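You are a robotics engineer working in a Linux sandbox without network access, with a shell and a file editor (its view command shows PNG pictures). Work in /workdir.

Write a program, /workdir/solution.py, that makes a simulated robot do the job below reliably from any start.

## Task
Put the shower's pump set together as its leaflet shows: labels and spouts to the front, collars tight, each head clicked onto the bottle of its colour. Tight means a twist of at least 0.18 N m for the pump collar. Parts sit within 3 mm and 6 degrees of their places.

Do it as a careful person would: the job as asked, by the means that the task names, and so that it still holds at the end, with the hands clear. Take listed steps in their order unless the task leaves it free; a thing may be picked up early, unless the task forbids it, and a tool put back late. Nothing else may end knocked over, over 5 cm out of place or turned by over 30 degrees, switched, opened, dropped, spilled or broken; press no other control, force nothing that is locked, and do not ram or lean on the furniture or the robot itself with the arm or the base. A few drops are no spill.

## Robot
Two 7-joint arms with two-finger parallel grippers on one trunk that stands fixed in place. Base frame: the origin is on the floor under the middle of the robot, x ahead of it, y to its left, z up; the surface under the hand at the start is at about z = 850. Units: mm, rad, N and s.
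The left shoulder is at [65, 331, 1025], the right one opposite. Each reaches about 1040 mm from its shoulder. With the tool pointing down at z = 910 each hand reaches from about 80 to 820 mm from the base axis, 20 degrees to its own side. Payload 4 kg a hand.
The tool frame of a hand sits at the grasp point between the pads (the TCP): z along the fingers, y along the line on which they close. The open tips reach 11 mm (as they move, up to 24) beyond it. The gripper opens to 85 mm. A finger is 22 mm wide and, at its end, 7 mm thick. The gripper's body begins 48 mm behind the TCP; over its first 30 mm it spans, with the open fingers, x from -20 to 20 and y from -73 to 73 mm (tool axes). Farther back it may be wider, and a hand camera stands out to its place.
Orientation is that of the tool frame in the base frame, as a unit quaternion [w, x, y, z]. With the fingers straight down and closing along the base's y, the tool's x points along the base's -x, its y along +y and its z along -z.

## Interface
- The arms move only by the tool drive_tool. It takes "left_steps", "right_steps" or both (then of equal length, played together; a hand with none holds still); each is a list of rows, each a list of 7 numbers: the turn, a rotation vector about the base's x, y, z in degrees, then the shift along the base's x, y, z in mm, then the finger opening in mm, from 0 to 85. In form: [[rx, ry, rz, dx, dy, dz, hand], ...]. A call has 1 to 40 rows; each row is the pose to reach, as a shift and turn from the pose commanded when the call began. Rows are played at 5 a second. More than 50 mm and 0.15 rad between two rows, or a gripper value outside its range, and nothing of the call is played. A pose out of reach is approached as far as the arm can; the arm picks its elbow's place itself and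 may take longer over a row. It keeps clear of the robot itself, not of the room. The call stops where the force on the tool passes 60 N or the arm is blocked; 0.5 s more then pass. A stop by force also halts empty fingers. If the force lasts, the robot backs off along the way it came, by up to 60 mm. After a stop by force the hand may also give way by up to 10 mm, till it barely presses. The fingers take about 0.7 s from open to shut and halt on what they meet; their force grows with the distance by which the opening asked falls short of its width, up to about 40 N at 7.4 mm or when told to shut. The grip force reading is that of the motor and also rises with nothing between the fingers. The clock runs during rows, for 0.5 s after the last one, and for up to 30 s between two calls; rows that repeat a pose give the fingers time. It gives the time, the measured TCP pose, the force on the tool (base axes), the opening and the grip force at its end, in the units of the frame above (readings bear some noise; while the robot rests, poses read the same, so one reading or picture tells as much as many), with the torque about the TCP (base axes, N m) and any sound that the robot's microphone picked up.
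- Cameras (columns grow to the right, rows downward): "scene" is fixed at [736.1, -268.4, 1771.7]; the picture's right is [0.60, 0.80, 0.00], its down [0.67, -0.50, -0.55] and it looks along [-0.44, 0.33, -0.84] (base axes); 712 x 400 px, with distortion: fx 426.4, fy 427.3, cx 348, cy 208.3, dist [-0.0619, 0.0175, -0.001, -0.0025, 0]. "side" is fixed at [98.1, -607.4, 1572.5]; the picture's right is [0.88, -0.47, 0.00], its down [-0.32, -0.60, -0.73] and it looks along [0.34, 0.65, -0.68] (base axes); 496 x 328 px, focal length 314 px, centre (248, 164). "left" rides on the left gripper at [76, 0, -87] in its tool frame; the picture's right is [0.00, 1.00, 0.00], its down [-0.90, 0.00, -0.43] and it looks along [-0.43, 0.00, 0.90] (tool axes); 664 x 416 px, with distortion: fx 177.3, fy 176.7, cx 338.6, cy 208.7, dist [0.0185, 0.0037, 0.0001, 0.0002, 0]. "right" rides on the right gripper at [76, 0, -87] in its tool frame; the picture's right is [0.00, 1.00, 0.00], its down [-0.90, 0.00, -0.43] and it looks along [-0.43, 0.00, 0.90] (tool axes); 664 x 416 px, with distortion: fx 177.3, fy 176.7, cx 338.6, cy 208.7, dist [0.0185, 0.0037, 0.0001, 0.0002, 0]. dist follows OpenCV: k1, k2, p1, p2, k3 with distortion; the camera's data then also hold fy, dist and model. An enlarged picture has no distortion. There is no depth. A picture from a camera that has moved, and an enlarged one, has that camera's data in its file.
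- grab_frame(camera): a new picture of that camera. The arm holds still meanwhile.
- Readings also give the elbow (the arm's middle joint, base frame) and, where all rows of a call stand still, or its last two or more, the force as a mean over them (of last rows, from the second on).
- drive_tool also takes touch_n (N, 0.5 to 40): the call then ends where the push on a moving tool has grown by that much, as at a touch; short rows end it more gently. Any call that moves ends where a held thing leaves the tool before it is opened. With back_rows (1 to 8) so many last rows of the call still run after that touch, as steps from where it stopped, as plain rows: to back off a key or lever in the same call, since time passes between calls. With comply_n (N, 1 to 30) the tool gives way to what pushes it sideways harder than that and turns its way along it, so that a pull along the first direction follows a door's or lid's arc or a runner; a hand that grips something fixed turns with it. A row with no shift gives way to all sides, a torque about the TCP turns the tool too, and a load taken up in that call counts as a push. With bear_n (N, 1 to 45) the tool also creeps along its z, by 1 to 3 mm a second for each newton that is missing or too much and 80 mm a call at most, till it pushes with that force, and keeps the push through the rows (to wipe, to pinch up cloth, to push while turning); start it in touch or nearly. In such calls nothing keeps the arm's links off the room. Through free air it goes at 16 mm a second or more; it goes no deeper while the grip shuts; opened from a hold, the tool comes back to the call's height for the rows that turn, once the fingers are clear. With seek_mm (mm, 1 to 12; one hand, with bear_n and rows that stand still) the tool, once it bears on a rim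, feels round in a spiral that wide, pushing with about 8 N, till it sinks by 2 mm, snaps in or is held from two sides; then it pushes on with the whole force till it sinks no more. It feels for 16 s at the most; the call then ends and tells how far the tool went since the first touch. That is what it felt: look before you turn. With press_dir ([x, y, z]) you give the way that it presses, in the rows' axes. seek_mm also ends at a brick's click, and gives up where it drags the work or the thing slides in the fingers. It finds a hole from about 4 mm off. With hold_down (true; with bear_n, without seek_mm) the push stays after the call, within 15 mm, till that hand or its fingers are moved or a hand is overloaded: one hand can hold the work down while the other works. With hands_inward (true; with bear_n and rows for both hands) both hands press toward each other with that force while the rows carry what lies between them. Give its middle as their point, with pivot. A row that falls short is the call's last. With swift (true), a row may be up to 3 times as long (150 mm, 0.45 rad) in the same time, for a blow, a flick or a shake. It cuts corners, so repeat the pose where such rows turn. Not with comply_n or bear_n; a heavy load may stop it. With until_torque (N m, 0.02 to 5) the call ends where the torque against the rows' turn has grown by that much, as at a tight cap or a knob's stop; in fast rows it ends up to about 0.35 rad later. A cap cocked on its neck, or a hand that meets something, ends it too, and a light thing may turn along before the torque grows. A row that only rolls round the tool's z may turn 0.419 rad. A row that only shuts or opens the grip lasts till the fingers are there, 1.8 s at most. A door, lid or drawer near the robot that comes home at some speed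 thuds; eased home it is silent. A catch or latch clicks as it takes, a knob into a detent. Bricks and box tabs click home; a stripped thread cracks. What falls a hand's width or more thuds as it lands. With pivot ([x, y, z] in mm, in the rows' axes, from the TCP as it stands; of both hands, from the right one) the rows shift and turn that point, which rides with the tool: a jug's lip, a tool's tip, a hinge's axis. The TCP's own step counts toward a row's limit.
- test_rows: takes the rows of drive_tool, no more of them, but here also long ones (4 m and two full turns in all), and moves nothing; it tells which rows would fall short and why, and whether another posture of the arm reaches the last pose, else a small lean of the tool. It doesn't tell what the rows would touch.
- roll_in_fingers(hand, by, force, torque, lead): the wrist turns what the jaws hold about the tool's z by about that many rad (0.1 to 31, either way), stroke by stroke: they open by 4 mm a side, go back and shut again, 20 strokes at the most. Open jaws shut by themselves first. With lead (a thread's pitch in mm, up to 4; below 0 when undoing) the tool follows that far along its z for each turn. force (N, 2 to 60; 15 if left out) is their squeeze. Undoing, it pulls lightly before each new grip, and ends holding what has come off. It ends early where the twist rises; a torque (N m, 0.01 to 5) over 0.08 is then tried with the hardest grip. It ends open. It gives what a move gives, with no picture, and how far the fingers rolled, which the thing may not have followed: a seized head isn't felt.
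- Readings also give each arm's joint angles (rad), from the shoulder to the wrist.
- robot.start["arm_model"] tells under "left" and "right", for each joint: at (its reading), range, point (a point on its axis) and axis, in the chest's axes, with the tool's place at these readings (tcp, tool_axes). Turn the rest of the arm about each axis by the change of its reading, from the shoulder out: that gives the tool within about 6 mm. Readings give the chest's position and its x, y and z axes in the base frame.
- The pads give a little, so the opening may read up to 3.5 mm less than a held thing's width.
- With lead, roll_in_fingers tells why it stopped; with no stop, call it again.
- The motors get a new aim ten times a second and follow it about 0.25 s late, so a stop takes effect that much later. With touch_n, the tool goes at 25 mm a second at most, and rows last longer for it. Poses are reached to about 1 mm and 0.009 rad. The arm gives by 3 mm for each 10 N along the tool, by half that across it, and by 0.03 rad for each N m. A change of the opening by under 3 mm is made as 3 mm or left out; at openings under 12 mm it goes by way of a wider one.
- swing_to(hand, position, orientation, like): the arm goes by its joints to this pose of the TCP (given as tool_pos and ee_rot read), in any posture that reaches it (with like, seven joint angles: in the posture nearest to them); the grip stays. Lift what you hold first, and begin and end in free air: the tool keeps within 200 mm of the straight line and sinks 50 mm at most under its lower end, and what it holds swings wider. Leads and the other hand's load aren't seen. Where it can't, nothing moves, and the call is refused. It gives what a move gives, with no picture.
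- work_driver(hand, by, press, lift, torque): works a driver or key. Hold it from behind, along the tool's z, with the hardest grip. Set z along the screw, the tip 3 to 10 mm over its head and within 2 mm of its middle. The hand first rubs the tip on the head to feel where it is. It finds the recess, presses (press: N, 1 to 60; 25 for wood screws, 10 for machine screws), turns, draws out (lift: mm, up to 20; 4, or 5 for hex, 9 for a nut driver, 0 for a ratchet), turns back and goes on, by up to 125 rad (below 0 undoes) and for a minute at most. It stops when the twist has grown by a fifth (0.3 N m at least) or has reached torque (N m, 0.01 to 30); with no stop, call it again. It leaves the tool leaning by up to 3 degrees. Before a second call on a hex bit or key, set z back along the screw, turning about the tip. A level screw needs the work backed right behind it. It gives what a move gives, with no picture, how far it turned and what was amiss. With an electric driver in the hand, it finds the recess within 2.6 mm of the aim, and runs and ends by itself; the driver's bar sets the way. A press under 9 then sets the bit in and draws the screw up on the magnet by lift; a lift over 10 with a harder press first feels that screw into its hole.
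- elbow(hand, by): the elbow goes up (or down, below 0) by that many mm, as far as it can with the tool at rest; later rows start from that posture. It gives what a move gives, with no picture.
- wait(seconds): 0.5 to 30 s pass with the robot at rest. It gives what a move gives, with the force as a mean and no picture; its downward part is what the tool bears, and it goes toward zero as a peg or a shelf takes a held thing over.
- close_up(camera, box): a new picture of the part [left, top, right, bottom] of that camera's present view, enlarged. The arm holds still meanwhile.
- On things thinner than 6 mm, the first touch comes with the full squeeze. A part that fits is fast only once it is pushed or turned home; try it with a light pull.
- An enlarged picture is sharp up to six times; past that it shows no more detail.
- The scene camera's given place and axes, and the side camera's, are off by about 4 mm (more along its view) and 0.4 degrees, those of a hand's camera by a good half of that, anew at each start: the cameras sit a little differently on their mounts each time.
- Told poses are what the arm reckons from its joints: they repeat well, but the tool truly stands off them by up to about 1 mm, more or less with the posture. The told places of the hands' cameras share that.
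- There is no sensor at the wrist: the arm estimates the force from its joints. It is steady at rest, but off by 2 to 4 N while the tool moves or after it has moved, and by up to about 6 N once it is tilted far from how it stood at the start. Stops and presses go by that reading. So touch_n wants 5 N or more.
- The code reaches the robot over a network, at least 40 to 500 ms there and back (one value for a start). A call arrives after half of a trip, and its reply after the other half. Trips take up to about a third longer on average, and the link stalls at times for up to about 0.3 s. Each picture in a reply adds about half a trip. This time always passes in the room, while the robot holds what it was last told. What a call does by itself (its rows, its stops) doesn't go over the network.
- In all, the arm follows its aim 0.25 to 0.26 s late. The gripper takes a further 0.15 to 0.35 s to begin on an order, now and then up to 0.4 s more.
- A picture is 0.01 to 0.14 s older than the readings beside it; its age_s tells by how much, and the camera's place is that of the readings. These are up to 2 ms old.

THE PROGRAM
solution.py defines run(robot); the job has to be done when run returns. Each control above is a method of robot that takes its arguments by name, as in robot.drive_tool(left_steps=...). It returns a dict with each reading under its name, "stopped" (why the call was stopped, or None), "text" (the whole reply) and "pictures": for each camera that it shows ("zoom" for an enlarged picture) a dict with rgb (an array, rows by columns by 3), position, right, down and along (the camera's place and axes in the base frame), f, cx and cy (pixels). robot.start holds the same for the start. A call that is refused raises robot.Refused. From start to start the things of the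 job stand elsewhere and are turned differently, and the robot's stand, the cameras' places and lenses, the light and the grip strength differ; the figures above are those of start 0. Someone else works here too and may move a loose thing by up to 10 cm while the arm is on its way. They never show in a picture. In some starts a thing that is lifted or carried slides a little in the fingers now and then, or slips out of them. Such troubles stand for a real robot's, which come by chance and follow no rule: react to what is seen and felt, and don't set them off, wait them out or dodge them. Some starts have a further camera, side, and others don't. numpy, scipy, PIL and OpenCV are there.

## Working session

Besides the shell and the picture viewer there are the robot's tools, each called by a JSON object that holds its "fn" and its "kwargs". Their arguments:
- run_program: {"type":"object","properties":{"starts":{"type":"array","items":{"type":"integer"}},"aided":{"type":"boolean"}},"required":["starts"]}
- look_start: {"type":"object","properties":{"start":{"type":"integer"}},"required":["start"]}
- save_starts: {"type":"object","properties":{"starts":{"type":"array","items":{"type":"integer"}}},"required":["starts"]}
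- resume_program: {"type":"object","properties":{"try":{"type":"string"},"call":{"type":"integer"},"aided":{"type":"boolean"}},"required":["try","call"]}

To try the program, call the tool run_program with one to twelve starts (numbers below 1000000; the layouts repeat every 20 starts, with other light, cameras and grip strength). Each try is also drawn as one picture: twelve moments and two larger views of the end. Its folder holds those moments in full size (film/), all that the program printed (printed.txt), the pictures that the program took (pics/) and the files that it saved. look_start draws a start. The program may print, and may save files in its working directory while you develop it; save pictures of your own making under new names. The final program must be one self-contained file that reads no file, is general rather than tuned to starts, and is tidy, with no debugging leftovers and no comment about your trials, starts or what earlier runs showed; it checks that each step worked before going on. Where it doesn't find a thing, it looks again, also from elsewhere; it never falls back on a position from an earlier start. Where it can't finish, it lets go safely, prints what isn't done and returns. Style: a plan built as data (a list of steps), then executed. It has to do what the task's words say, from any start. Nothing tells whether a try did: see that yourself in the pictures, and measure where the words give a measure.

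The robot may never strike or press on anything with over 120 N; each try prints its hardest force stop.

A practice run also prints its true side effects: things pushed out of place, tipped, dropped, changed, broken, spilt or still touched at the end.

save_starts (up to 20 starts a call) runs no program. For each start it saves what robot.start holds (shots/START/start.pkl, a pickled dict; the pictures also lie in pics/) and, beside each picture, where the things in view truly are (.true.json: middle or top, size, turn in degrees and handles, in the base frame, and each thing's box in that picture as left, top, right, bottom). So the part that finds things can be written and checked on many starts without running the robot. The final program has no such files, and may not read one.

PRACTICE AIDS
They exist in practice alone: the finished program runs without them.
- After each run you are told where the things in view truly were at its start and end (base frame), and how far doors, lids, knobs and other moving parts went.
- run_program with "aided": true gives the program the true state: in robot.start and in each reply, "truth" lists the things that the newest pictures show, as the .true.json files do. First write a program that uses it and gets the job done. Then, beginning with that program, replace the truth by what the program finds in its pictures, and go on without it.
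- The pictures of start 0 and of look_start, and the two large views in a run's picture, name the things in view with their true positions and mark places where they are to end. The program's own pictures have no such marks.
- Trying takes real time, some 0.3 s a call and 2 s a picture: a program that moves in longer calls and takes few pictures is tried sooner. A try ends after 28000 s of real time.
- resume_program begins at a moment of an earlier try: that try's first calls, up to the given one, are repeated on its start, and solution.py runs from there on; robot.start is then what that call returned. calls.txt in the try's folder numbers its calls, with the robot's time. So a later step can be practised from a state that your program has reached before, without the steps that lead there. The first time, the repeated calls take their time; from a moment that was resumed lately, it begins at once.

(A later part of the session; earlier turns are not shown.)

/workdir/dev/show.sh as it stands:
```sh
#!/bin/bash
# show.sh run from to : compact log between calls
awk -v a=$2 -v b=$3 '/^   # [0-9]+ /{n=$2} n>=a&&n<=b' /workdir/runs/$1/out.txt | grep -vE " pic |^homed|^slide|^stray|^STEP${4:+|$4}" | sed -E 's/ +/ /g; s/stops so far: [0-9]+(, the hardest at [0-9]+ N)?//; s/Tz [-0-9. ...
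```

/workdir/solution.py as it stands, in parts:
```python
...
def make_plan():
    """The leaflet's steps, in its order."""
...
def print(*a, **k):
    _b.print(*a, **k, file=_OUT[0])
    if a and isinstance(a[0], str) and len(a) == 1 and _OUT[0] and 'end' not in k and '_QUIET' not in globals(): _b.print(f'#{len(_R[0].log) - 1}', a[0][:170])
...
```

{"fn": "run_program", "kwargs": {"starts": [220,221,222,223,224,225,226,227,228,229]}}

```text
start 220: the program ran to its end; ended at 1206 s after 613 calls; force stops 0; side effects: none; picture: runs/046_start220/film.png
truly, at the start (base frame, mm): shower caddy base middle [408.0, 68.0, 872.0], turned -96.0 degrees; pump barrel middle [350.0, 302.0, 910.0], turned -89.0 degrees; pump spring middle [404.0, -328.0, 866.0], turned 162.0 degrees; pump piston middle [361.0, -289.0, 877.0], turned -56.0 degrees; empty shampoo bottle middle [431.0, 394.0, 912.0], turned -89.0 degrees; pump barrel middle [349.0, 365.0, 910.0], turned -89.0 degrees; pump spring middle [261.0, -326.0, 866.0], turned -31.0 degrees; pump piston middle [276.0, -167.0, 877.0], turned 28.0 degrees; empty conditioner bottle middle [430.0, 480.0, 912.0], turned -89.0 degrees; pump barrel middle [350.0, 427.0, 910.0], turned -89.0 degrees; pump spring middle [295.0, -106.0, 866.0], turned 29.0 degrees; pump piston middle [215.0, -104.0, 872.0], turned 8.0 degrees; empty body wash bottle middle [432.0, 308.0, 912.0], turned -89.0 degrees; refill funnel middle [286.0, 191.0, 878.0], turned 48.0 degrees; bottle brush middle [271.0, 412.0, 908.0], turned -89.0 degrees; pump collar middle [364.0, -120.0, 865.0], turned -90.0 degrees
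truly, at the end (base frame, mm): shower caddy base middle [408.0, 68.0, 872.0], turned -96.0 degrees; pump barrel middle [425.0, -8.0, 929.0], turned -89.0 degrees; pump piston middle [440.0, 142.0, 990.0], turned -56.0 degrees; empty shampoo bottle middle [440.0, 142.0, 925.0], turned -95.0 degrees; pump barrel middle [433.0, 66.0, 929.0], turned -82.0 degrees; pump piston middle [425.0, -9.0, 990.0], turned 28.0 degrees; empty conditioner bottle middle [433.0, 66.0, 925.0], turned -94.0 degrees; pump barrel middle [440.0, 142.0, 929.0], turned -94.0 degrees; pump spring middle [441.0, 142.0, 957.0], turned 18.0 degrees; pump piston middle [433.0, 67.0, 989.0], turned 26.0 degrees; empty body wash bottle middle [425.0, -9.0, 925.0], turned -96.0 degrees; refill funnel middle [378.0, 112.0, 896.0], turned 52.0 degrees; bottle brush middle [370.0, 27.0, 921.0], turned -170.0 degrees; pump collar middle [440.0, 142.0, 981.0], turned 76.0 degrees; orange pump head middle [425.0, 143.0, 1012.0], turned -96.0 degrees; pump collar middle [433.0, 66.0, 981.0], turned 108.0 degrees

start 221: the program ran to its end; ended at 1382 s after 619 calls; force stops 0; side effects: none; picture: runs/046_start221/film.png
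truly, at the start (base frame, mm): shower caddy base middle [370.0, 72.0, 872.0], turned -90.0 degrees; pump barrel middle [351.0, 249.0, 910.0], turned -90.0 degrees; pump spring middle [235.0, -147.0, 866.0], turned 173.0 degrees; pump piston middle [217.0, -202.0, 872.0], turned -136.0 degrees; empty shampoo bottle middle [432.0, 340.0, 912.0], turned -90.0 degrees; pump barrel middle [350.0, 311.0, 910.0], turned -90.0 degrees; pump spring middle [320.0, -243.0, 866.0], turned 66.0 degrees; pump piston middle [270.0, -328.0, 877.0], turned 138.0 degrees; empty conditioner bottle middle [432.0, 426.0, 912.0], turned -90.0 degrees; pump barrel middle [351.0, 375.0, 910.0], turned -90.0 degrees; pump spring middle [430.0, -399.0, 861.0], turned -158.0 degrees; pump piston middle [318.0, -347.0, 877.0], turned 26.0 degrees; empty body wash bottle middle [415.0, 255.0, 912.0], turned -164.0 degrees; refill funnel middle [237.0, 147.0, 878.0], turned -36.0 degrees; bottle brush middle [272.0, 360.0, 908.0], turned -90.0 degrees; pump collar middle [364.0, -170.0, 865.0], turned -90.0 degrees
truly, at the end (base frame, mm): shower caddy base middle [370.0, 72.0, 872.0], turned -90.0 degrees; pump barrel middle [394.0, 72.0, 929.0], turned -82.0 degrees; pump spring middle [394.0, 72.0, 957.0], turned 151.0 degrees; pump piston middle [393.0, -3.0, 990.0], turned -130.0 degrees; empty shampoo bottle middle [394.0, 149.0, 925.0], turned -89.0 degrees; pump barrel middle [394.0, 149.0, 929.0], turned -89.0 degrees; pump spring middle [394.0, 149.0, 957.0], turned 82.0 degrees; pump piston middle [394.0, 72.0, 990.0], turned 139.0 degrees; empty conditioner bottle middle [394.0, 73.0, 925.0], turned -89.0 degrees; pump barrel middle [394.0, -3.0, 929.0], turned -114.0 degrees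; pump spring middle [393.0, -3.0, 957.0], turned 166.0 degrees; pump piston middle [394.0, 149.0, 989.0], turned 21.0 degrees; empty body wash bottle middle [394.0, -3.0, 925.0], turned -90.0 degrees; refill funnel middle [336.0, 112.0, 896.0], turned -31.0 degrees; bottle brush middle [336.0, 28.0, 921.0], turned -173.0 degrees; pump collar middle [394.0, 149.0, 981.0], turned 74.0 degrees
#272 Could not yet insert the piston of the orange bottle: the right arm was stopped: stopped in row 4 (right hand): the held thing left the tool; the commanded pose is now th

start 222: the program ran to its end; ended at 1328 s after 564 calls; force stops 0; side effects: none; picture: runs/046_start222/film.png
truly, at the start (base frame, mm): shower caddy base middle [352.0, -48.0, 872.0], turned -18.0 degrees; pump barrel middle [351.0, 198.0, 910.0], turned -89.0 degrees; pump spring middle [313.0, -287.0, 866.0], turned 2.0 degrees; pump piston middle [216.0, -206.0, 872.0], turned -102.0 degrees; empty shampoo bottle middle [430.0, 290.0, 912.0], turned -89.0 degrees; pump barrel middle [349.0, 261.0, 910.0], turned -89.0 degrees; pump spring middle [264.0, -377.0, 866.0], turned 172.0 degrees; pump piston middle [318.0, -405.0, 877.0], turned 153.0 degrees; empty conditioner bottle middle [428.0, 376.0, 912.0], turned -89.0 degrees; pump barrel middle [349.0, 323.0, 910.0], turned -89.0 degrees; pump spring middle [264.0, -287.0, 866.0], turned 83.0 degrees; pump piston middle [406.0, -425.0, 877.0], turned 78.0 degrees; empty body wash bottle middle [432.0, 205.0, 912.0], turned -89.0 degrees; refill funnel middle [210.0, 298.0, 878.0], turned -69.0 degrees; bottle brush middle [270.0, 307.0, 908.0], turned -89.0 degrees; pump collar middle [364.0, -220.0, 865.0],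 turned -90.0 degrees
truly, at the end (base frame, mm): shower caddy base middle [352.0, -48.0, 872.0], turned -18.0 degrees; pump barrel middle [432.0, -48.0, 929.0], turned -84.0 degrees; pump spring middle [359.0, -24.0, 957.0], turned 13.0 degrees; pump piston middle [360.0, -24.0, 990.0], turned -101.0 degrees; empty shampoo bottle middle [287.0, -1.0, 925.0], turned -18.0 degrees; pump barrel middle [360.0, -24.0, 929.0], turned -91.0 degrees; pump spring middle [287.0, 0.0, 957.0], turned 153.0 degrees; pump piston middle [287.0, 0.0, 989.0], turned 152.0 degrees; empty conditioner bottle middle [359.0, -25.0, 925.0], turned -17.0 degrees; pump barrel middle [287.0, -1.0, 929.0], turned -85.0 degrees; pump spring middle [432.0, -48.0, 957.0], turned 69.0 degrees; pump piston middle [432.0, -48.0, 990.0], turned 77.0 degrees; empty body wash bottle middle [432.0, -48.0, 925.0], turned -17.0 degrees; refill funnel middle [304.0, -67.0, 896.0], turned -168.0 degrees; bottle brush middle [384.0, -94.0, 921.0], turned -91.0 degrees; pump collar middle [287.0, -1.0, 981.0], turned 36.0 degrees

start 223: the program ran to its end; ended at 1257 s after 595 calls; force stops 0; side effects: none; picture: runs/046_start223/film.png
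truly, at the start (base frame, mm): shower caddy base middle [447.0, 134.0, 872.0], turned -18.0 degrees; pump barrel middle [450.0, 299.0, 910.0], turned -90.0 degrees; pump spring middle [319.0, -79.0, 861.0], turned 146.0 degrees; pump piston middle [374.0, -208.0, 877.0], turned -23.0 degrees; empty shampoo bottle middle [532.0, 390.0, 912.0], turned -90.0 degrees; pump barrel middle [450.0, 361.0, 910.0], turned -90.0 degrees; pump spring middle [585.0, -182.0, 861.0], turned 23.0 degrees; pump piston middle [401.0, -70.0, 872.0], turned -150.0 degrees; empty conditioner bottle middle [532.0, 476.0, 912.0], turned -90.0 degrees; pump barrel middle [451.0, 425.0, 910.0], turned -90.0 degrees; pump spring middle [389.0, -291.0, 866.0], turned 51.0 degrees; pump piston middle [469.0, -311.0, 877.0], turned 33.0 degrees; empty body wash bottle middle [532.0, 304.0, 912.0], turned -90.0 degrees; refill funnel middle [320.0, 370.0, 878.0], turned -114.0 degrees; bottle brush middle [372.0, 410.0, 908.0], turned -90.0 degrees; pump collar middle [464.0, -120.0, 865.0], turned -90.0 degrees
truly, at the end (base frame, mm): shower caddy base middle [447.0, 134.0, 872.0], turned -18.0 degrees; pump barrel middle [455.0, 157.0, 929.0], turned -90.0 degrees; pump spring middle [527.0, 133.0, 957.0], turned 140.0 degrees; pump piston middle [527.0, 133.0, 990.0], turned -13.0 degrees; empty shampoo bottle middle [382.0, 180.0, 925.0], turned -17.0 degrees; pump barrel middle [382.0, 181.0, 929.0], turned -93.0 degrees; pump spring middle [455.0, 157.0, 957.0], turned 14.0 degrees; pump piston middle [455.0, 157.0, 990.0], turned -148.0 degrees; empty conditioner bottle middle [455.0, 157.0, 925.0], turned -17.0 degrees; pump barrel middle [528.0, 133.0, 929.0], turned -94.0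 degrees; pump spring middle [383.0, 181.0, 957.0], turned 32.0 degrees; pump piston middle [382.0, 181.0, 989.0], turned 35.0 degrees; empty body wash bottle middle [527.0, 133.0, 925.0], turned -17.0 degrees; refill funnel middle [397.0, 114.0, 896.0], turned -21.0 degrees; bottle brush middle [479.0, 87.0, 921.0], turned -91.0 degrees; pump collar middle [382.0, 180.0, 981.0], turned 74.0 degrees
#490 Could not yet insert the blue head of the blue bottle: the right hand was held up on its way.

start 224: the program ran to its end; ended at 1642 s after 702 calls; force stops 0; side effects: none; picture: runs/046_start224/film.png
truly, at the start (base frame, mm): shower caddy base middle [396.0, -57.0, 872.0], turned -45.0 degrees; pump barrel middle [401.0, 149.0, 910.0], turned -90.0 degrees; pump spring middle [534.0, -338.0, 861.0], turned 41.0 degrees; pump piston middle [314.0, -438.0, 877.0], turned -62.0 degrees; empty shampoo bottle middle [482.0, 240.0, 912.0], turned -90.0 degrees; pump barrel middle [400.0, 212.0, 910.0], turned -90.0 degrees; pump spring middle [456.0, -222.0, 861.0], turned 137.0 degrees; pump piston middle [346.0, -249.0, 877.0], turned -141.0 degrees; empty conditioner bottle middle [482.0, 326.0, 912.0], turned -90.0 degrees; pump barrel middle [401.0, 274.0, 910.0], turned -90.0 degrees; pump spring middle [506.0, -448.0, 866.0], turned -99.0 degrees; pump piston middle [369.0, -425.0, 877.0], turned -55.0 degrees; empty body wash bottle middle [482.0, 154.0, 912.0], turned -90.0 degrees; refill funnel middle [283.0, 163.0, 883.0], turned -15.0 degrees; bottle brush middle [322.0, 260.0, 908.0], turned -90.0 degrees; pump collar middle [413.0, -255.0, 865.0], turned 31.0 degrees
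truly, at the end (base frame, mm): shower caddy base middle [396.0, -57.0, 872.0], turned -45.0 degrees; pump barrel middle [413.0, -41.0, 929.0], turned -92.0 degrees; pump spring middle [414.0, -41.0, 957.0], turned 62.0 degrees; pump piston middle [360.0, 14.0, 989.0], turned -65.0 degrees; empty shampoo bottle middle [360.0, 14.0, 925.0], turned -45.0 degrees; pump barrel middle [360.0, 14.0, 929.0], turned -90.0 degrees; pump spring middle [467.0, -95.0, 957.0], turned 133.0 degrees; pump piston middle [467.0, -94.0, 989.0], turned -109.0 degrees; empty conditioner bottle middle [413.0, -40.0, 925.0], turned -44.0 degrees; pump barrel middle [467.0, -95.0, 929.0], turned -89.0 degrees; pump spring middle [360.0, 14.0, 957.0], turned -103.0 degrees; pump piston middle [414.0, -41.0, 989.0], turned -52.0 degrees; empty body wash bottle middle [467.0, -95.0, 925.0], turned -44.0 degrees; refill funnel middle [344.0, -53.0, 896.0], turned 29.0 degrees; bottle brush middle [404.0, -113.0, 921.0], turned -112.0 degrees; pump collar middle [467.0, -95.0, 981.0], turned 119.0 degrees
#312 Could not yet insert the piston of the blue bottle: the right arm was stopped: stopped in row 6 (right hand): the held thing left the tool; the commanded pose is now the 
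#352 Could not yet insert the piston of the blue bottle: the piston cannot be passed to the other hand.
#422 Could not yet insert the collar of the orange bottle: the collar is no longer where it was.

start 225: the program ran to its end; ended at 1284 s after 621 calls; force stops 0; side effects: none; picture: runs/046_start225/film.png
truly, at the start (base frame, mm): shower caddy base middle [454.0, 55.0, 872.0], turned -106.0 degrees; pump barrel middle [453.0, 255.0, 910.0], turned -88.0 degrees; pump spring middle [334.0, -310.0, 866.0], turned -126.0 degrees; pump piston middle [419.0, -121.0, 872.0], turned 53.0 degrees; empty shampoo bottle middle [531.0, 349.0, 912.0], turned -88.0 degrees; pump barrel middle [450.0, 319.0, 910.0], turned -88.0 degrees; pump spring middle [376.0, -306.0, 866.0], turned 25.0 degrees; pump piston middle [584.0, -193.0, 872.0], turned -52.0 degrees; empty conditioner bottle middle [528.0, 435.0, 912.0], turned -88.0 degrees; pump barrel middle [449.0, 381.0, 910.0], turned -88.0 degrees; pump spring middle [394.0, -256.0, 866.0], turned -165.0 degrees; pump piston middle [468.0, -396.0, 872.0], turned 176.0 degrees; empty body wash bottle middle [534.0, 263.0, 912.0], turned -88.0 degrees; refill funnel middle [315.0, 68.0, 878.0], turned -31.0 degrees; bottle brush middle [371.0, 363.0, 908.0], turned -88.0 degrees; pump collar middle [464.0, -170.0, 865.0], turned -90.0 degrees
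truly, at the end (base frame, mm): shower caddy base middle [454.0, 55.0, 872.0], turned -106.0 degrees; pump barrel middle [456.0, -25.0, 929.0], turned -84.0 degrees; pump spring middle [477.0, 49.0, 957.0], turned -144.0 degrees; pump piston middle [498.0, 120.0, 989.0], turned 51.0 degrees; empty shampoo bottle middle [498.0, 121.0, 925.0], turned -106.0 degrees; pump barrel middle [498.0, 120.0, 929.0], turned -92.0 degrees; pump spring middle [456.0, -25.0, 957.0], turned 11.0 degrees; pump piston middle [456.0, -25.0, 989.0], turned -49.0 degrees; empty conditioner bottle middle [477.0, 48.0, 925.0], turned -105.0 degrees; pump barrel middle [477.0, 49.0, 929.0], turned -88.0 degrees; pump spring middle [498.0, 120.0, 957.0], turned -104.0 degrees; pump piston middle [477.0, 49.0, 989.0], turned -179.0 degrees; empty body wash bottle middle [456.0, -25.0, 925.0], turned -105.0 degrees; refill funnel middle [432.0, 103.0, 896.0], turned -32.0 degrees; bottle brush middle [409.0, 21.0, 921.0], turned -172.0 degrees; pump collar middle [477.0, 48.0, 981.0], turned 100.0 degrees
#95 Could not yet insert the green bottle: the left arm was stopped: stopped in row 6 (left hand): the held thing left the tool; the commanded pose is now the measured one.

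start 226: the program ran to its end; ended at 1242 s after 587 calls; force stops 0; side effects: none; picture: runs/046_start226/film.png
truly, at the start (base frame, mm): shower caddy base middle [396.0, -24.0, 872.0], turned -161.0 degrees; pump barrel middle [401.0, 149.0, 910.0], turned -90.0 degrees; pump spring middle [307.0, -306.0, 866.0], turned -179.0 degrees; pump piston middle [332.0, -474.0, 877.0], turned 83.0 degrees; empty shampoo bottle middle [482.0, 240.0, 912.0], turned -90.0 degrees; pump barrel middle [400.0, 212.0, 910.0], turned -90.0 degrees; pump spring middle [369.0, -221.0, 861.0], turned 21.0 degrees; pump piston middle [437.0, -454.0, 877.0], turned -104.0 degrees; empty conditioner bottle middle [467.0, 321.0, 912.0], turned -31.0 degrees; pump barrel middle [401.0, 275.0, 910.0], turned -90.0 degrees; pump spring middle [490.0, -386.0, 866.0], turned -140.0 degrees; pump piston middle [285.0, -471.0, 877.0], turned -66.0 degrees; empty body wash bottle middle [482.0, 154.0, 912.0], turned -90.0 degrees; refill funnel middle [321.0, 146.0, 883.0], turned -52.0 degrees; bottle brush middle [322.0, 260.0, 908.0], turned -90.0 degrees; pump collar middle [414.0, -270.0, 865.0], turned -90.0 degrees
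truly, at the end (base frame, mm): shower caddy base middle [396.0, -24.0, 872.0], turned -161.0 degrees; pump barrel middle [404.0, -47.0, 929.0], turned -88.0 degrees; pump spring middle [478.0, -22.0, 957.0], turned 175.0 degrees; pump piston middle [476.0, -21.0, 989.0], turned 83.0 degrees; empty shampoo bottle middle [476.0, -22.0, 925.0], turned -161.0 degrees; pump barrel middle [477.0, -22.0, 929.0], turned -91.0 degrees; pump spring middle [334.0, -71.0, 957.0], turned 1.0 degrees; pump piston middle [404.0, -46.0, 989.0], turned -106.0 degrees; empty conditioner bottle middle [404.0, -46.0, 925.0], turned -161.0 degrees; pump barrel middle [333.0, -71.0, 929.0], turned -91.0 degrees; pump spring middle [403.0, -47.0, 957.0], turned -102.0 degrees; pump piston middle [333.0, -71.0, 989.0], turned -63.0 degrees; empty body wash bottle middle [332.0, -71.0, 925.0], turned -161.0 degrees; refill funnel middle [423.0, 21.0, 896.0], turned -118.0 degrees; bottle brush middle [343.0, -6.0, 921.0], turned -55.0 degrees; pump collar middle [476.0, -22.0, 981.0], turned 15.0 degrees

start 227: the program ran to its end; ended at 1379 s after 603 calls; force stops 0; side effects: none; picture: runs/046_start227/film.png
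truly, at the start (base frame, mm): shower caddy base middle [375.0, 54.0, 872.0], turned 56.0 degrees; pump barrel middle [351.0, 249.0, 910.0], turned -90.0 degrees; pump spring middle [301.0, -256.0, 866.0], turned -90.0 degrees; pump piston middle [271.0, -322.0, 877.0], turned 28.0 degrees; empty shampoo bottle middle [432.0, 340.0, 912.0], turned -90.0 degrees; pump barrel middle [350.0, 311.0, 910.0], turned -90.0 degrees; pump spring middle [327.0, -120.0, 861.0], turned 87.0 degrees; pump piston middle [277.0, -388.0, 877.0], turned 143.0 degrees; empty conditioner bottle middle [432.0, 426.0, 912.0], turned -90.0 degrees; pump barrel middle [351.0, 374.0, 910.0], turned -90.0 degrees; pump spring middle [277.0, -226.0, 866.0], turned 129.0 degrees; pump piston middle [292.0, -352.0, 877.0], turned -48.0 degrees; empty body wash bottle middle [432.0, 254.0, 912.0], turned -90.0 degrees; refill funnel middle [206.0, 202.0, 878.0], turned -48.0 degrees; bottle brush middle [272.0, 360.0, 908.0], turned -90.0 degrees; pump collar middle [361.0, -180.0, 865.0], turned -88.0 degrees
truly, at the end (base frame, mm): shower caddy base middle [375.0, 54.0, 872.0], turned 56.0 degrees; pump barrel middle [313.0, 5.0, 929.0], turned -92.0 degrees; pump spring middle [314.0, 4.0, 957.0], turned -172.0 degrees; pump piston middle [313.0, 5.0, 989.0], turned 28.0 degrees; empty shampoo bottle middle [313.0, 4.0, 925.0], turned 57.0 degrees; pump barrel middle [355.0, 67.0, 929.0], turned -86.0 degrees; pump spring middle [397.0, 130.0, 957.0], turned 178.0 degrees; pump piston middle [397.0, 130.0, 990.0], turned 148.0 degrees; empty conditioner bottle middle [355.0, 67.0, 925.0], turned 57.0 degrees; pump barrel middle [397.0, 130.0, 929.0], turned -86.0 degrees; pump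 spring middle [356.0, 67.0, 957.0], turned 146.0 degrees; pump piston middle [355.0, 67.0, 989.0], turned -40.0 degrees; empty body wash bottle middle [397.0, 131.0, 925.0], turned 58.0 degrees; refill funnel middle [381.0, 2.0, 896.0], turned -89.0 degrees; bottle brush middle [428.0, 72.0, 921.0], turned -14.0 degrees; pump collar middle [313.0, 4.0, 981.0], turned 41.0 degrees

start 228: the program ran to its end; ended at 1444 s after 660 calls; force stops 0; side effects: none; picture: runs/046_start228/film.png
truly, at the start (base frame, mm): shower caddy base middle [378.0, -9.0, 872.0], turned 162.0 degrees; pump barrel middle [401.0, 199.0, 910.0], turned -90.0 degrees; pump spring middle [503.0, -405.0, 866.0], turned 161.0 degrees; pump piston middle [379.0, -398.0, 877.0], turned 42.0 degrees; empty shampoo bottle middle [482.0, 290.0, 912.0], turned -90.0 degrees; pump barrel middle [400.0, 261.0, 910.0], turned -90.0 degrees; pump spring middle [293.0, -364.0, 866.0], turned -59.0 degrees; pump piston middle [379.0, -269.0, 877.0], turned 83.0 degrees; empty conditioner bottle middle [482.0, 376.0, 912.0], turned -90.0 degrees; pump barrel middle [401.0, 324.0, 910.0], turned -90.0 degrees; pump spring middle [533.0, -257.0, 861.0], turned 78.0 degrees; pump piston middle [335.0, -285.0, 877.0], turned -44.0 degrees; empty body wash bottle middle [482.0, 204.0, 912.0], turned -90.0 degrees; refill funnel middle [304.0, 193.0, 883.0], turned 0.0 degrees; bottle brush middle [322.0, 310.0, 908.0], turned -90.0 degrees; pump collar middle [414.0, -220.0, 865.0], turned -90.0 degrees
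truly, at the end (base frame, mm): shower caddy base middle [378.0, -9.0, 872.0], turned 162.0 degrees; pump barrel middle [298.0, -7.0, 929.0], turned -85.0 degrees; pump spring middle [443.0, -56.0, 957.0], turned -177.0 degrees; pump piston middle [443.0, -55.0, 989.0], turned 41.0 degrees; empty shampoo bottle middle [443.0, -55.0, 925.0], turned 162.0 degrees; pump barrel middle [443.0, -55.0, 929.0], turned -86.0 degrees; pump spring middle [372.0, -31.0, 957.0], turned -41.0 degrees; pump piston middle [298.0, -7.0, 989.0], turned 81.0 degrees; empty conditioner bottle middle [371.0, -31.0, 925.0], turned 162.0 degrees; pump barrel middle [371.0, -31.0, 929.0], turned 127.0 degrees; pump spring middle [298.0, -6.0, 957.0], turned 55.0 degrees; pump piston middle [371.0, -31.0, 989.0], turned -35.0 degrees; empty body wash bottle middle [298.0, -7.0, 925.0], turned 162.0 degrees; refill funnel middle [427.0, 11.0, 896.0], turned -96.0 degrees; bottle brush middle [346.0, 38.0, 921.0], turned -93.0 degrees; pump collar middle [443.0, -55.0, 981.0], turned 75.0 degrees
#108 Could not yet insert the blue bottle: the left arm was stopped: stopped in row 6 (left hand): the held thing left the tool; the commanded pose is now the measured one.
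#186 Could not yet insert the barrel of the green bottle: the left arm was stopped: stopped in row 4 (left hand): the held thing left the tool; the commanded pose is now the m

start 229: the program ran to its end; ended at 1431 s after 664 calls; force stops 0; side effects: none; picture: runs/046_start229/film.png
truly, at the start (base frame, mm): shower caddy base middle [381.0, -3.0, 872.0], turned 78.0 degrees; pump barrel middle [351.0, 199.0, 910.0], turned -90.0 degrees; pump spring middle [243.0, -181.0, 861.0], turned 167.0 degrees; pump piston middle [322.0, -389.0, 877.0], turned 67.0 degrees; empty shampoo bottle middle [439.0, 303.0, 912.0], turned 99.0 degrees; pump barrel middle [350.0, 261.0, 910.0], turned -90.0 degrees; pump spring middle [287.0, -346.0, 866.0], turned -35.0 degrees; pump piston middle [216.0, -350.0, 872.0], turned -1.0 degrees; empty conditioner bottle middle [432.0, 376.0, 912.0], turned -90.0 degrees; pump barrel middle [351.0, 324.0, 910.0], turned -90.0 degrees; pump spring middle [461.0, -427.0, 866.0], turned 161.0 degrees; pump piston middle [296.0, -401.0, 877.0], turned -171.0 degrees; empty body wash bottle middle [432.0, 204.0, 912.0], turned -90.0 degrees; refill funnel middle [205.0, 194.0, 878.0], turned -83.0 degrees; bottle brush middle [272.0, 310.0, 908.0], turned -90.0 degrees; pump collar middle [369.0, -243.0, 865.0], turned -88.0 degrees
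truly, at the end (base frame, mm): shower caddy base middle [380.0, -3.0, 872.0], turned 77.0 degrees; pump barrel middle [358.0, 2.0, 929.0], turned -88.0 degrees; pump spring middle [373.0, 77.0, 957.0], turned 161.0 degrees; pump piston middle [358.0, 2.0, 989.0], turned 69.0 degrees; empty shampoo bottle middle [341.0, -72.0, 925.0], turned 78.0 degrees; pump barrel middle [341.0, -72.0, 929.0], turned -84.0 degrees; empty conditioner bottle middle [358.0, 2.0, 925.0], turned 77.0 degrees; pump barrel middle [374.0, 76.0, 929.0], turned -91.0 degrees; pump piston middle [340.0, -72.0, 989.0], turned -173.0 degrees; empty body wash bottle middle [374.0, 76.0, 925.0], turned 77.0 degrees; refill funnel middle [404.0, -50.0, 896.0], turned -102.0 degrees; bottle brush middle [424.0, 33.0, 921.0], turned -175.0 degrees; pump collar middle [341.0, -72.0, 981.0], turned 54.0 degrees; orange pump head middle [355.0, -75.0, 1012.0], turned 78.0 degrees; pump collar middle [358.0, 2.0, 981.0], turned 52.0 degrees; green pump head middle [372.0, -1.0, 1012.0], turned 78.0 degrees
#224 Could not yet insert the spring of the green bottle: the right arm was stopped: stopped in row 8 (right hand): the held thing left the tool; the commanded pose is now the
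#547 Could not yet insert the blue head of the blue bottle: the right arm was stopped: stopped in row 7 (right hand): the held thing left the tool; the commanded pose is now t
```

```bash
cd /workdir; cp -r src old/src_l; python dev/chk.py 046 | grep -vE "PUSH|SEEN|EXAM|Could not|left the tool" | cut -c1-150; dev/show.sh 046_start223 483 525 | grep -vE "^ # (49[2-9]|50)" | cut -c1-120
```

```text
046_start220 snaps 3 tight 3 {'orange': (0.45, 0.2), 'green': (0.0, -0.0), 'blue': (-0.06, 0.5)}
  166 INSP barrel [-0.67 -1.13 1.31] lean [-0.37 0.36] yaw -0.0 0.85
  305 INSP piston [0.04 0.66 1.34] lean [0.35 0.05] yaw 0.0 0.83
  409 INSP collar [ 0.04 -2.26 0.14] lean [-0.1 -0. ] yaw 0.0 0.86
  556 INSP blue head [-0.03 -0.88 0.89] lean [4.16 1.34] yaw 0.5 0.87
046_start221 snaps 3 tight 3 {'orange': (0.17, 0.4), 'green': (0.02, -0.6), 'blue': (-0.21, 0.2)}
  296 FOUND piston [ 311.79 -308.44 862.09] lean [69.24 63.07] yaw 132.4
  305 pass 0.9 [ 0. -0. 50.88] lean [0. 0.] yaw -105.0 [ 370. -3.54 1176.72] lean [-45. 0.] yaw 90.0 [real 658 cpu 87]
046_start222 snaps 3 tight 3 {'orange': (0.23, 0.1), 'green': (-0.06, -0.3), 'blue': (0.38, -0.6)}
046_start223 snaps 3 tight 3 {'orange': (0.73, 0.4), 'green': (1.04, -0.0), 'blue': (0.83, 0.5)}
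  421 INSP collar [ 1.26 -0.85 1.33] lean [-0.51 -0.02] yaw 0.0 0.71
  513 FOUND blue head [ 531.05 -100.11 855.37] lean [-0.13 0.15] yaw -53.4
046_start224 snaps 3 tight 3 {'orange': (0.14, 0.4), 'green': (0.33, -0.8), 'blue': (0.19, 0.1)}
  336 FOUND piston [ 335.6 -238.63 861.73] lean [ 30.9 -88.39] yaw 79.7
  347 REST piston [ 362.47 -412.34 861.74] lean [ 30.37 -88.59] yaw 79.3 [real 775 cpu 95]
  376 FOUND piston [ 363.26 -412.52 861.34] lean [ 30.22 -87.68] yaw -84.4
  385 pass 1.0 [-0. 0. 50.88] lean [-0. -0.] yaw 90.0 [ 430. -3.54 1176.4 ] lean [-45. 0.] yaw -110.8 [real 880 cpu 123]
  421 PICK collar [ 414.57 -335.22 854.87] lean [ 0.07 -0.02] yaw 2.0 moved [ 0.06 -0.01 -0. ] 0.0
  446 FOUND collar [ 467.46 -290.01 854.93] lean [ 0. -0.] yaw 6.0
046_start225 snaps 3 tight 3 {'orange': (0.09, 0.1), 'green': (0.18, -0.2), 'blue': (-0.16, -0.9)}
  115 FOUND green bottle [529.12 434.84 855.56] lean [-0.1 0.11] yaw -87.9
046_start226 snaps 3 tight 3 {'orange': (0.37, 0.2), 'green': (0.5, -1.1), 'blue': (0.4, -0.2)}
  35 fixture tray [400.64 240.82 849.52] lean [0. 0.] yaw 0.0 0.54 8
046_start227 snaps 3 tight 3 {'orange': (0.11, -0.3), 'green': (0.14, -0.4), 'blue': (0.28, 0.1)}
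046_start228 snaps 3 tight 3 {'orange': (0.55, -0.6), 'green': (0.09, 0.7), 'blue': (0.31, -0.0)}
  130 FOUND blue bottle [483.9 205.74 855.08] lean [0. 0.] yaw -89.8
  163 MEAS barrel hold [-0.29 0. -0.61] [-0.06 0.86 0. ] base [1. 1.3 0. ] off [-1.18 -0. -0.14] [0.81 0.45 0.78 0.76]
  210 FOUND barrel [402.88 214.5 859.01] lean [-82.97 -21.57] yaw 46.5
  217 pass 4.6 [ -0. -0. 123.64] lean [ 0. -0.] yaw 120.0 [ 370. 56.57 1123.51] lean [45. 0.] yaw -90.0 [real 629 cpu 167]
  513 MEAS orange head hold [-0.84 0.05 -1.51] [-0.09 2.4 1.03] base [ 0. 0.4 -0.37] off [ 0.94 -0.01 -0.71] [0.83 0.82 0.87 0.91]
  580 MEAS blue head hold [-0.63 -0.02 -2.09] [ 0.13 2.85 -1.41] base [ 0.1 0.55 -0.51] off [ 0.75 -0.67 -0.83] [0.89 0.77 0.74 0.86]
046_start229 snaps 3 tight 3 {'orange': (0.44, -0.3), 'green': (0.62, 0.4), 'blue': (0.55, 0.2)}
  67 MEAS orange bottle hold [ 0.06 -0.07 6.11] [ 0. -0.34 -0. ] base [-0.18 0.22 0.15] off [ 0.05 0.99 -0.74] [0.85 0.86 0.93 0.81]
  248 FOUND spring [ 455.24 -141.16 855.43] lean [ 58.34 -68.53] yaw -139.6
  255 pass 12.7 [ 0. -0. 37.9] lean [0. 0.] yaw -105.0 [ 430. 2.47 1182.05] lean [-45. 0.] yaw 90.0 [real 584 cpu 94]
  570 FOUND blue head [ 290.65 -153.1 867.61] lean [174.4 -43.85] yaw 122.8
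  578 pass 31.3 [ 0. 0. 32.66] lean [-0. 0.] yaw -75.0 [ 370. -3. 1179.58] lean [-90. 0.] yaw -180.0 [real 1882 cpu 146]
  662 INSP funnel [-0.47 0.31 1.34] lean [-0.6 0.28] yaw -0.0 0.91
 # 483 l [396.2, 453.2, 1079.9] F [0.7, -1.3, -3.4] op 42.5 0.0  
 # 484 r [529.9, -103.8, 1072.7] F [-0.5, -0.3, 0.5] op 31.6 0.0  
 # 485 r [529.1, -104.2, 968.1] F [-0.2, 0.2, 0.8] op 31.6 0.1  
 # 486 r {8} [529.5, -104.3, 923.9] F [0.5, -0.1, 0.6] op 31.6 0.1  
PICK blue head [ 531.23 -100.11 855.5 ] lean [-0.03 0.03] yaw -53.5 moved [0.08 0.01 0.01] 0.93
 # 488 r {8} [529.8, -104.6, 888.2] F [-0.3, -0.2, 1.9] op 31.6 0.0   9 : touch
 # 489 r {8} [530.8, -104.9, 887.4] F [0.0, -1.5, 9.1] op 32.0 0.5  
 # 490 r [529.0, -104.9, 1073.0] F [0.7, 0.9, 1.2] op 31.6 0.0  
Could not yet insert the blue head of the blue bottle: the right hand was held up on its way.
 # 491 r [512.0, -30.6, 1090.5] F [-0.5, -0.1, 1.2] op 85.3 0.0  
SEEN blue head [ 519.96 -108.47 864.52] 1.35
 # 510 r [408.5, -3.8, 1070.1] F [-0.6, 0.1, 1.7] op 85.3 0.1  
 # 511 r [408.0, -212.2, 1070.4] F [-0.4, -0.9, 2.5] op 85.3 0.1  
 # 512 r [408.1, -211.6, 1056.2] F [0.2, 0.5, 2.0] op 85.3 0.0  
EXAM blue head [ 531.05 -100.11 855.37] lean [-0.13 0.15] yaw -53.4 1.4
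FOUND blue head [ 531.05 -100.11 855.37] lean [-0.13 0.15] yaw -53.4
grasp left 15.3 10 [-0. 0. 30.66] lean [-0. -0.] yaw 75.0
 # 514 r [407.7, -211.8, 1080.8] F [-0.8, 0.7, 1.8] op 85.3 0.1  
 # 515 r [396.8, -348.2, 1080.8] F [1.5, -0.6, -1.4] op 85.3 0.0  
 # 516 l [531.2, -100.7, 1072.0] F [1.4, -0.7, 0.5] op 32.3 0.0  
 # 517 l [531.1, -99.4, 971.3] F [1.6, -1.8, -0.1] op 32.3 0.0  
 # 518 l {8} [530.6, -100.0, 925.8] F [2.8, -0.9, -1.9] op 32.3 0.0  
PICK blue head [ 529.97 -101.74 855.4 ] lean [-0.12 0.11] yaw -53.7 moved [-1.08 -1.63 0.03] 0.94
 # 520 l {8} [530.3, -101.3, 887.3] F [3.0, -0.5, 0.4] op 32.3 0.1  
 # 521 l [529.5, -102.4, 886.4] F [2.1, -3.3, 1.5] op 21.8 20.1  
 # 522 l [529.9, -101.2, 931.2] F [2.9, -1.4, -0.2] op 21.8 20.3  
 # 523 l [528.2, -100.4, 1078.9] F [2.0, -2.8, -3.4] op 21.8 20.7  
 # 524 l [526.4, 131.9, 1078.1] F [1.5, -1.7, -1.4] op 21.8 20.5  
 # 525 r [397.3, -186.1, 1080.3] F [0.7, -0.3, -0.7] op 85.3 0.0  
```

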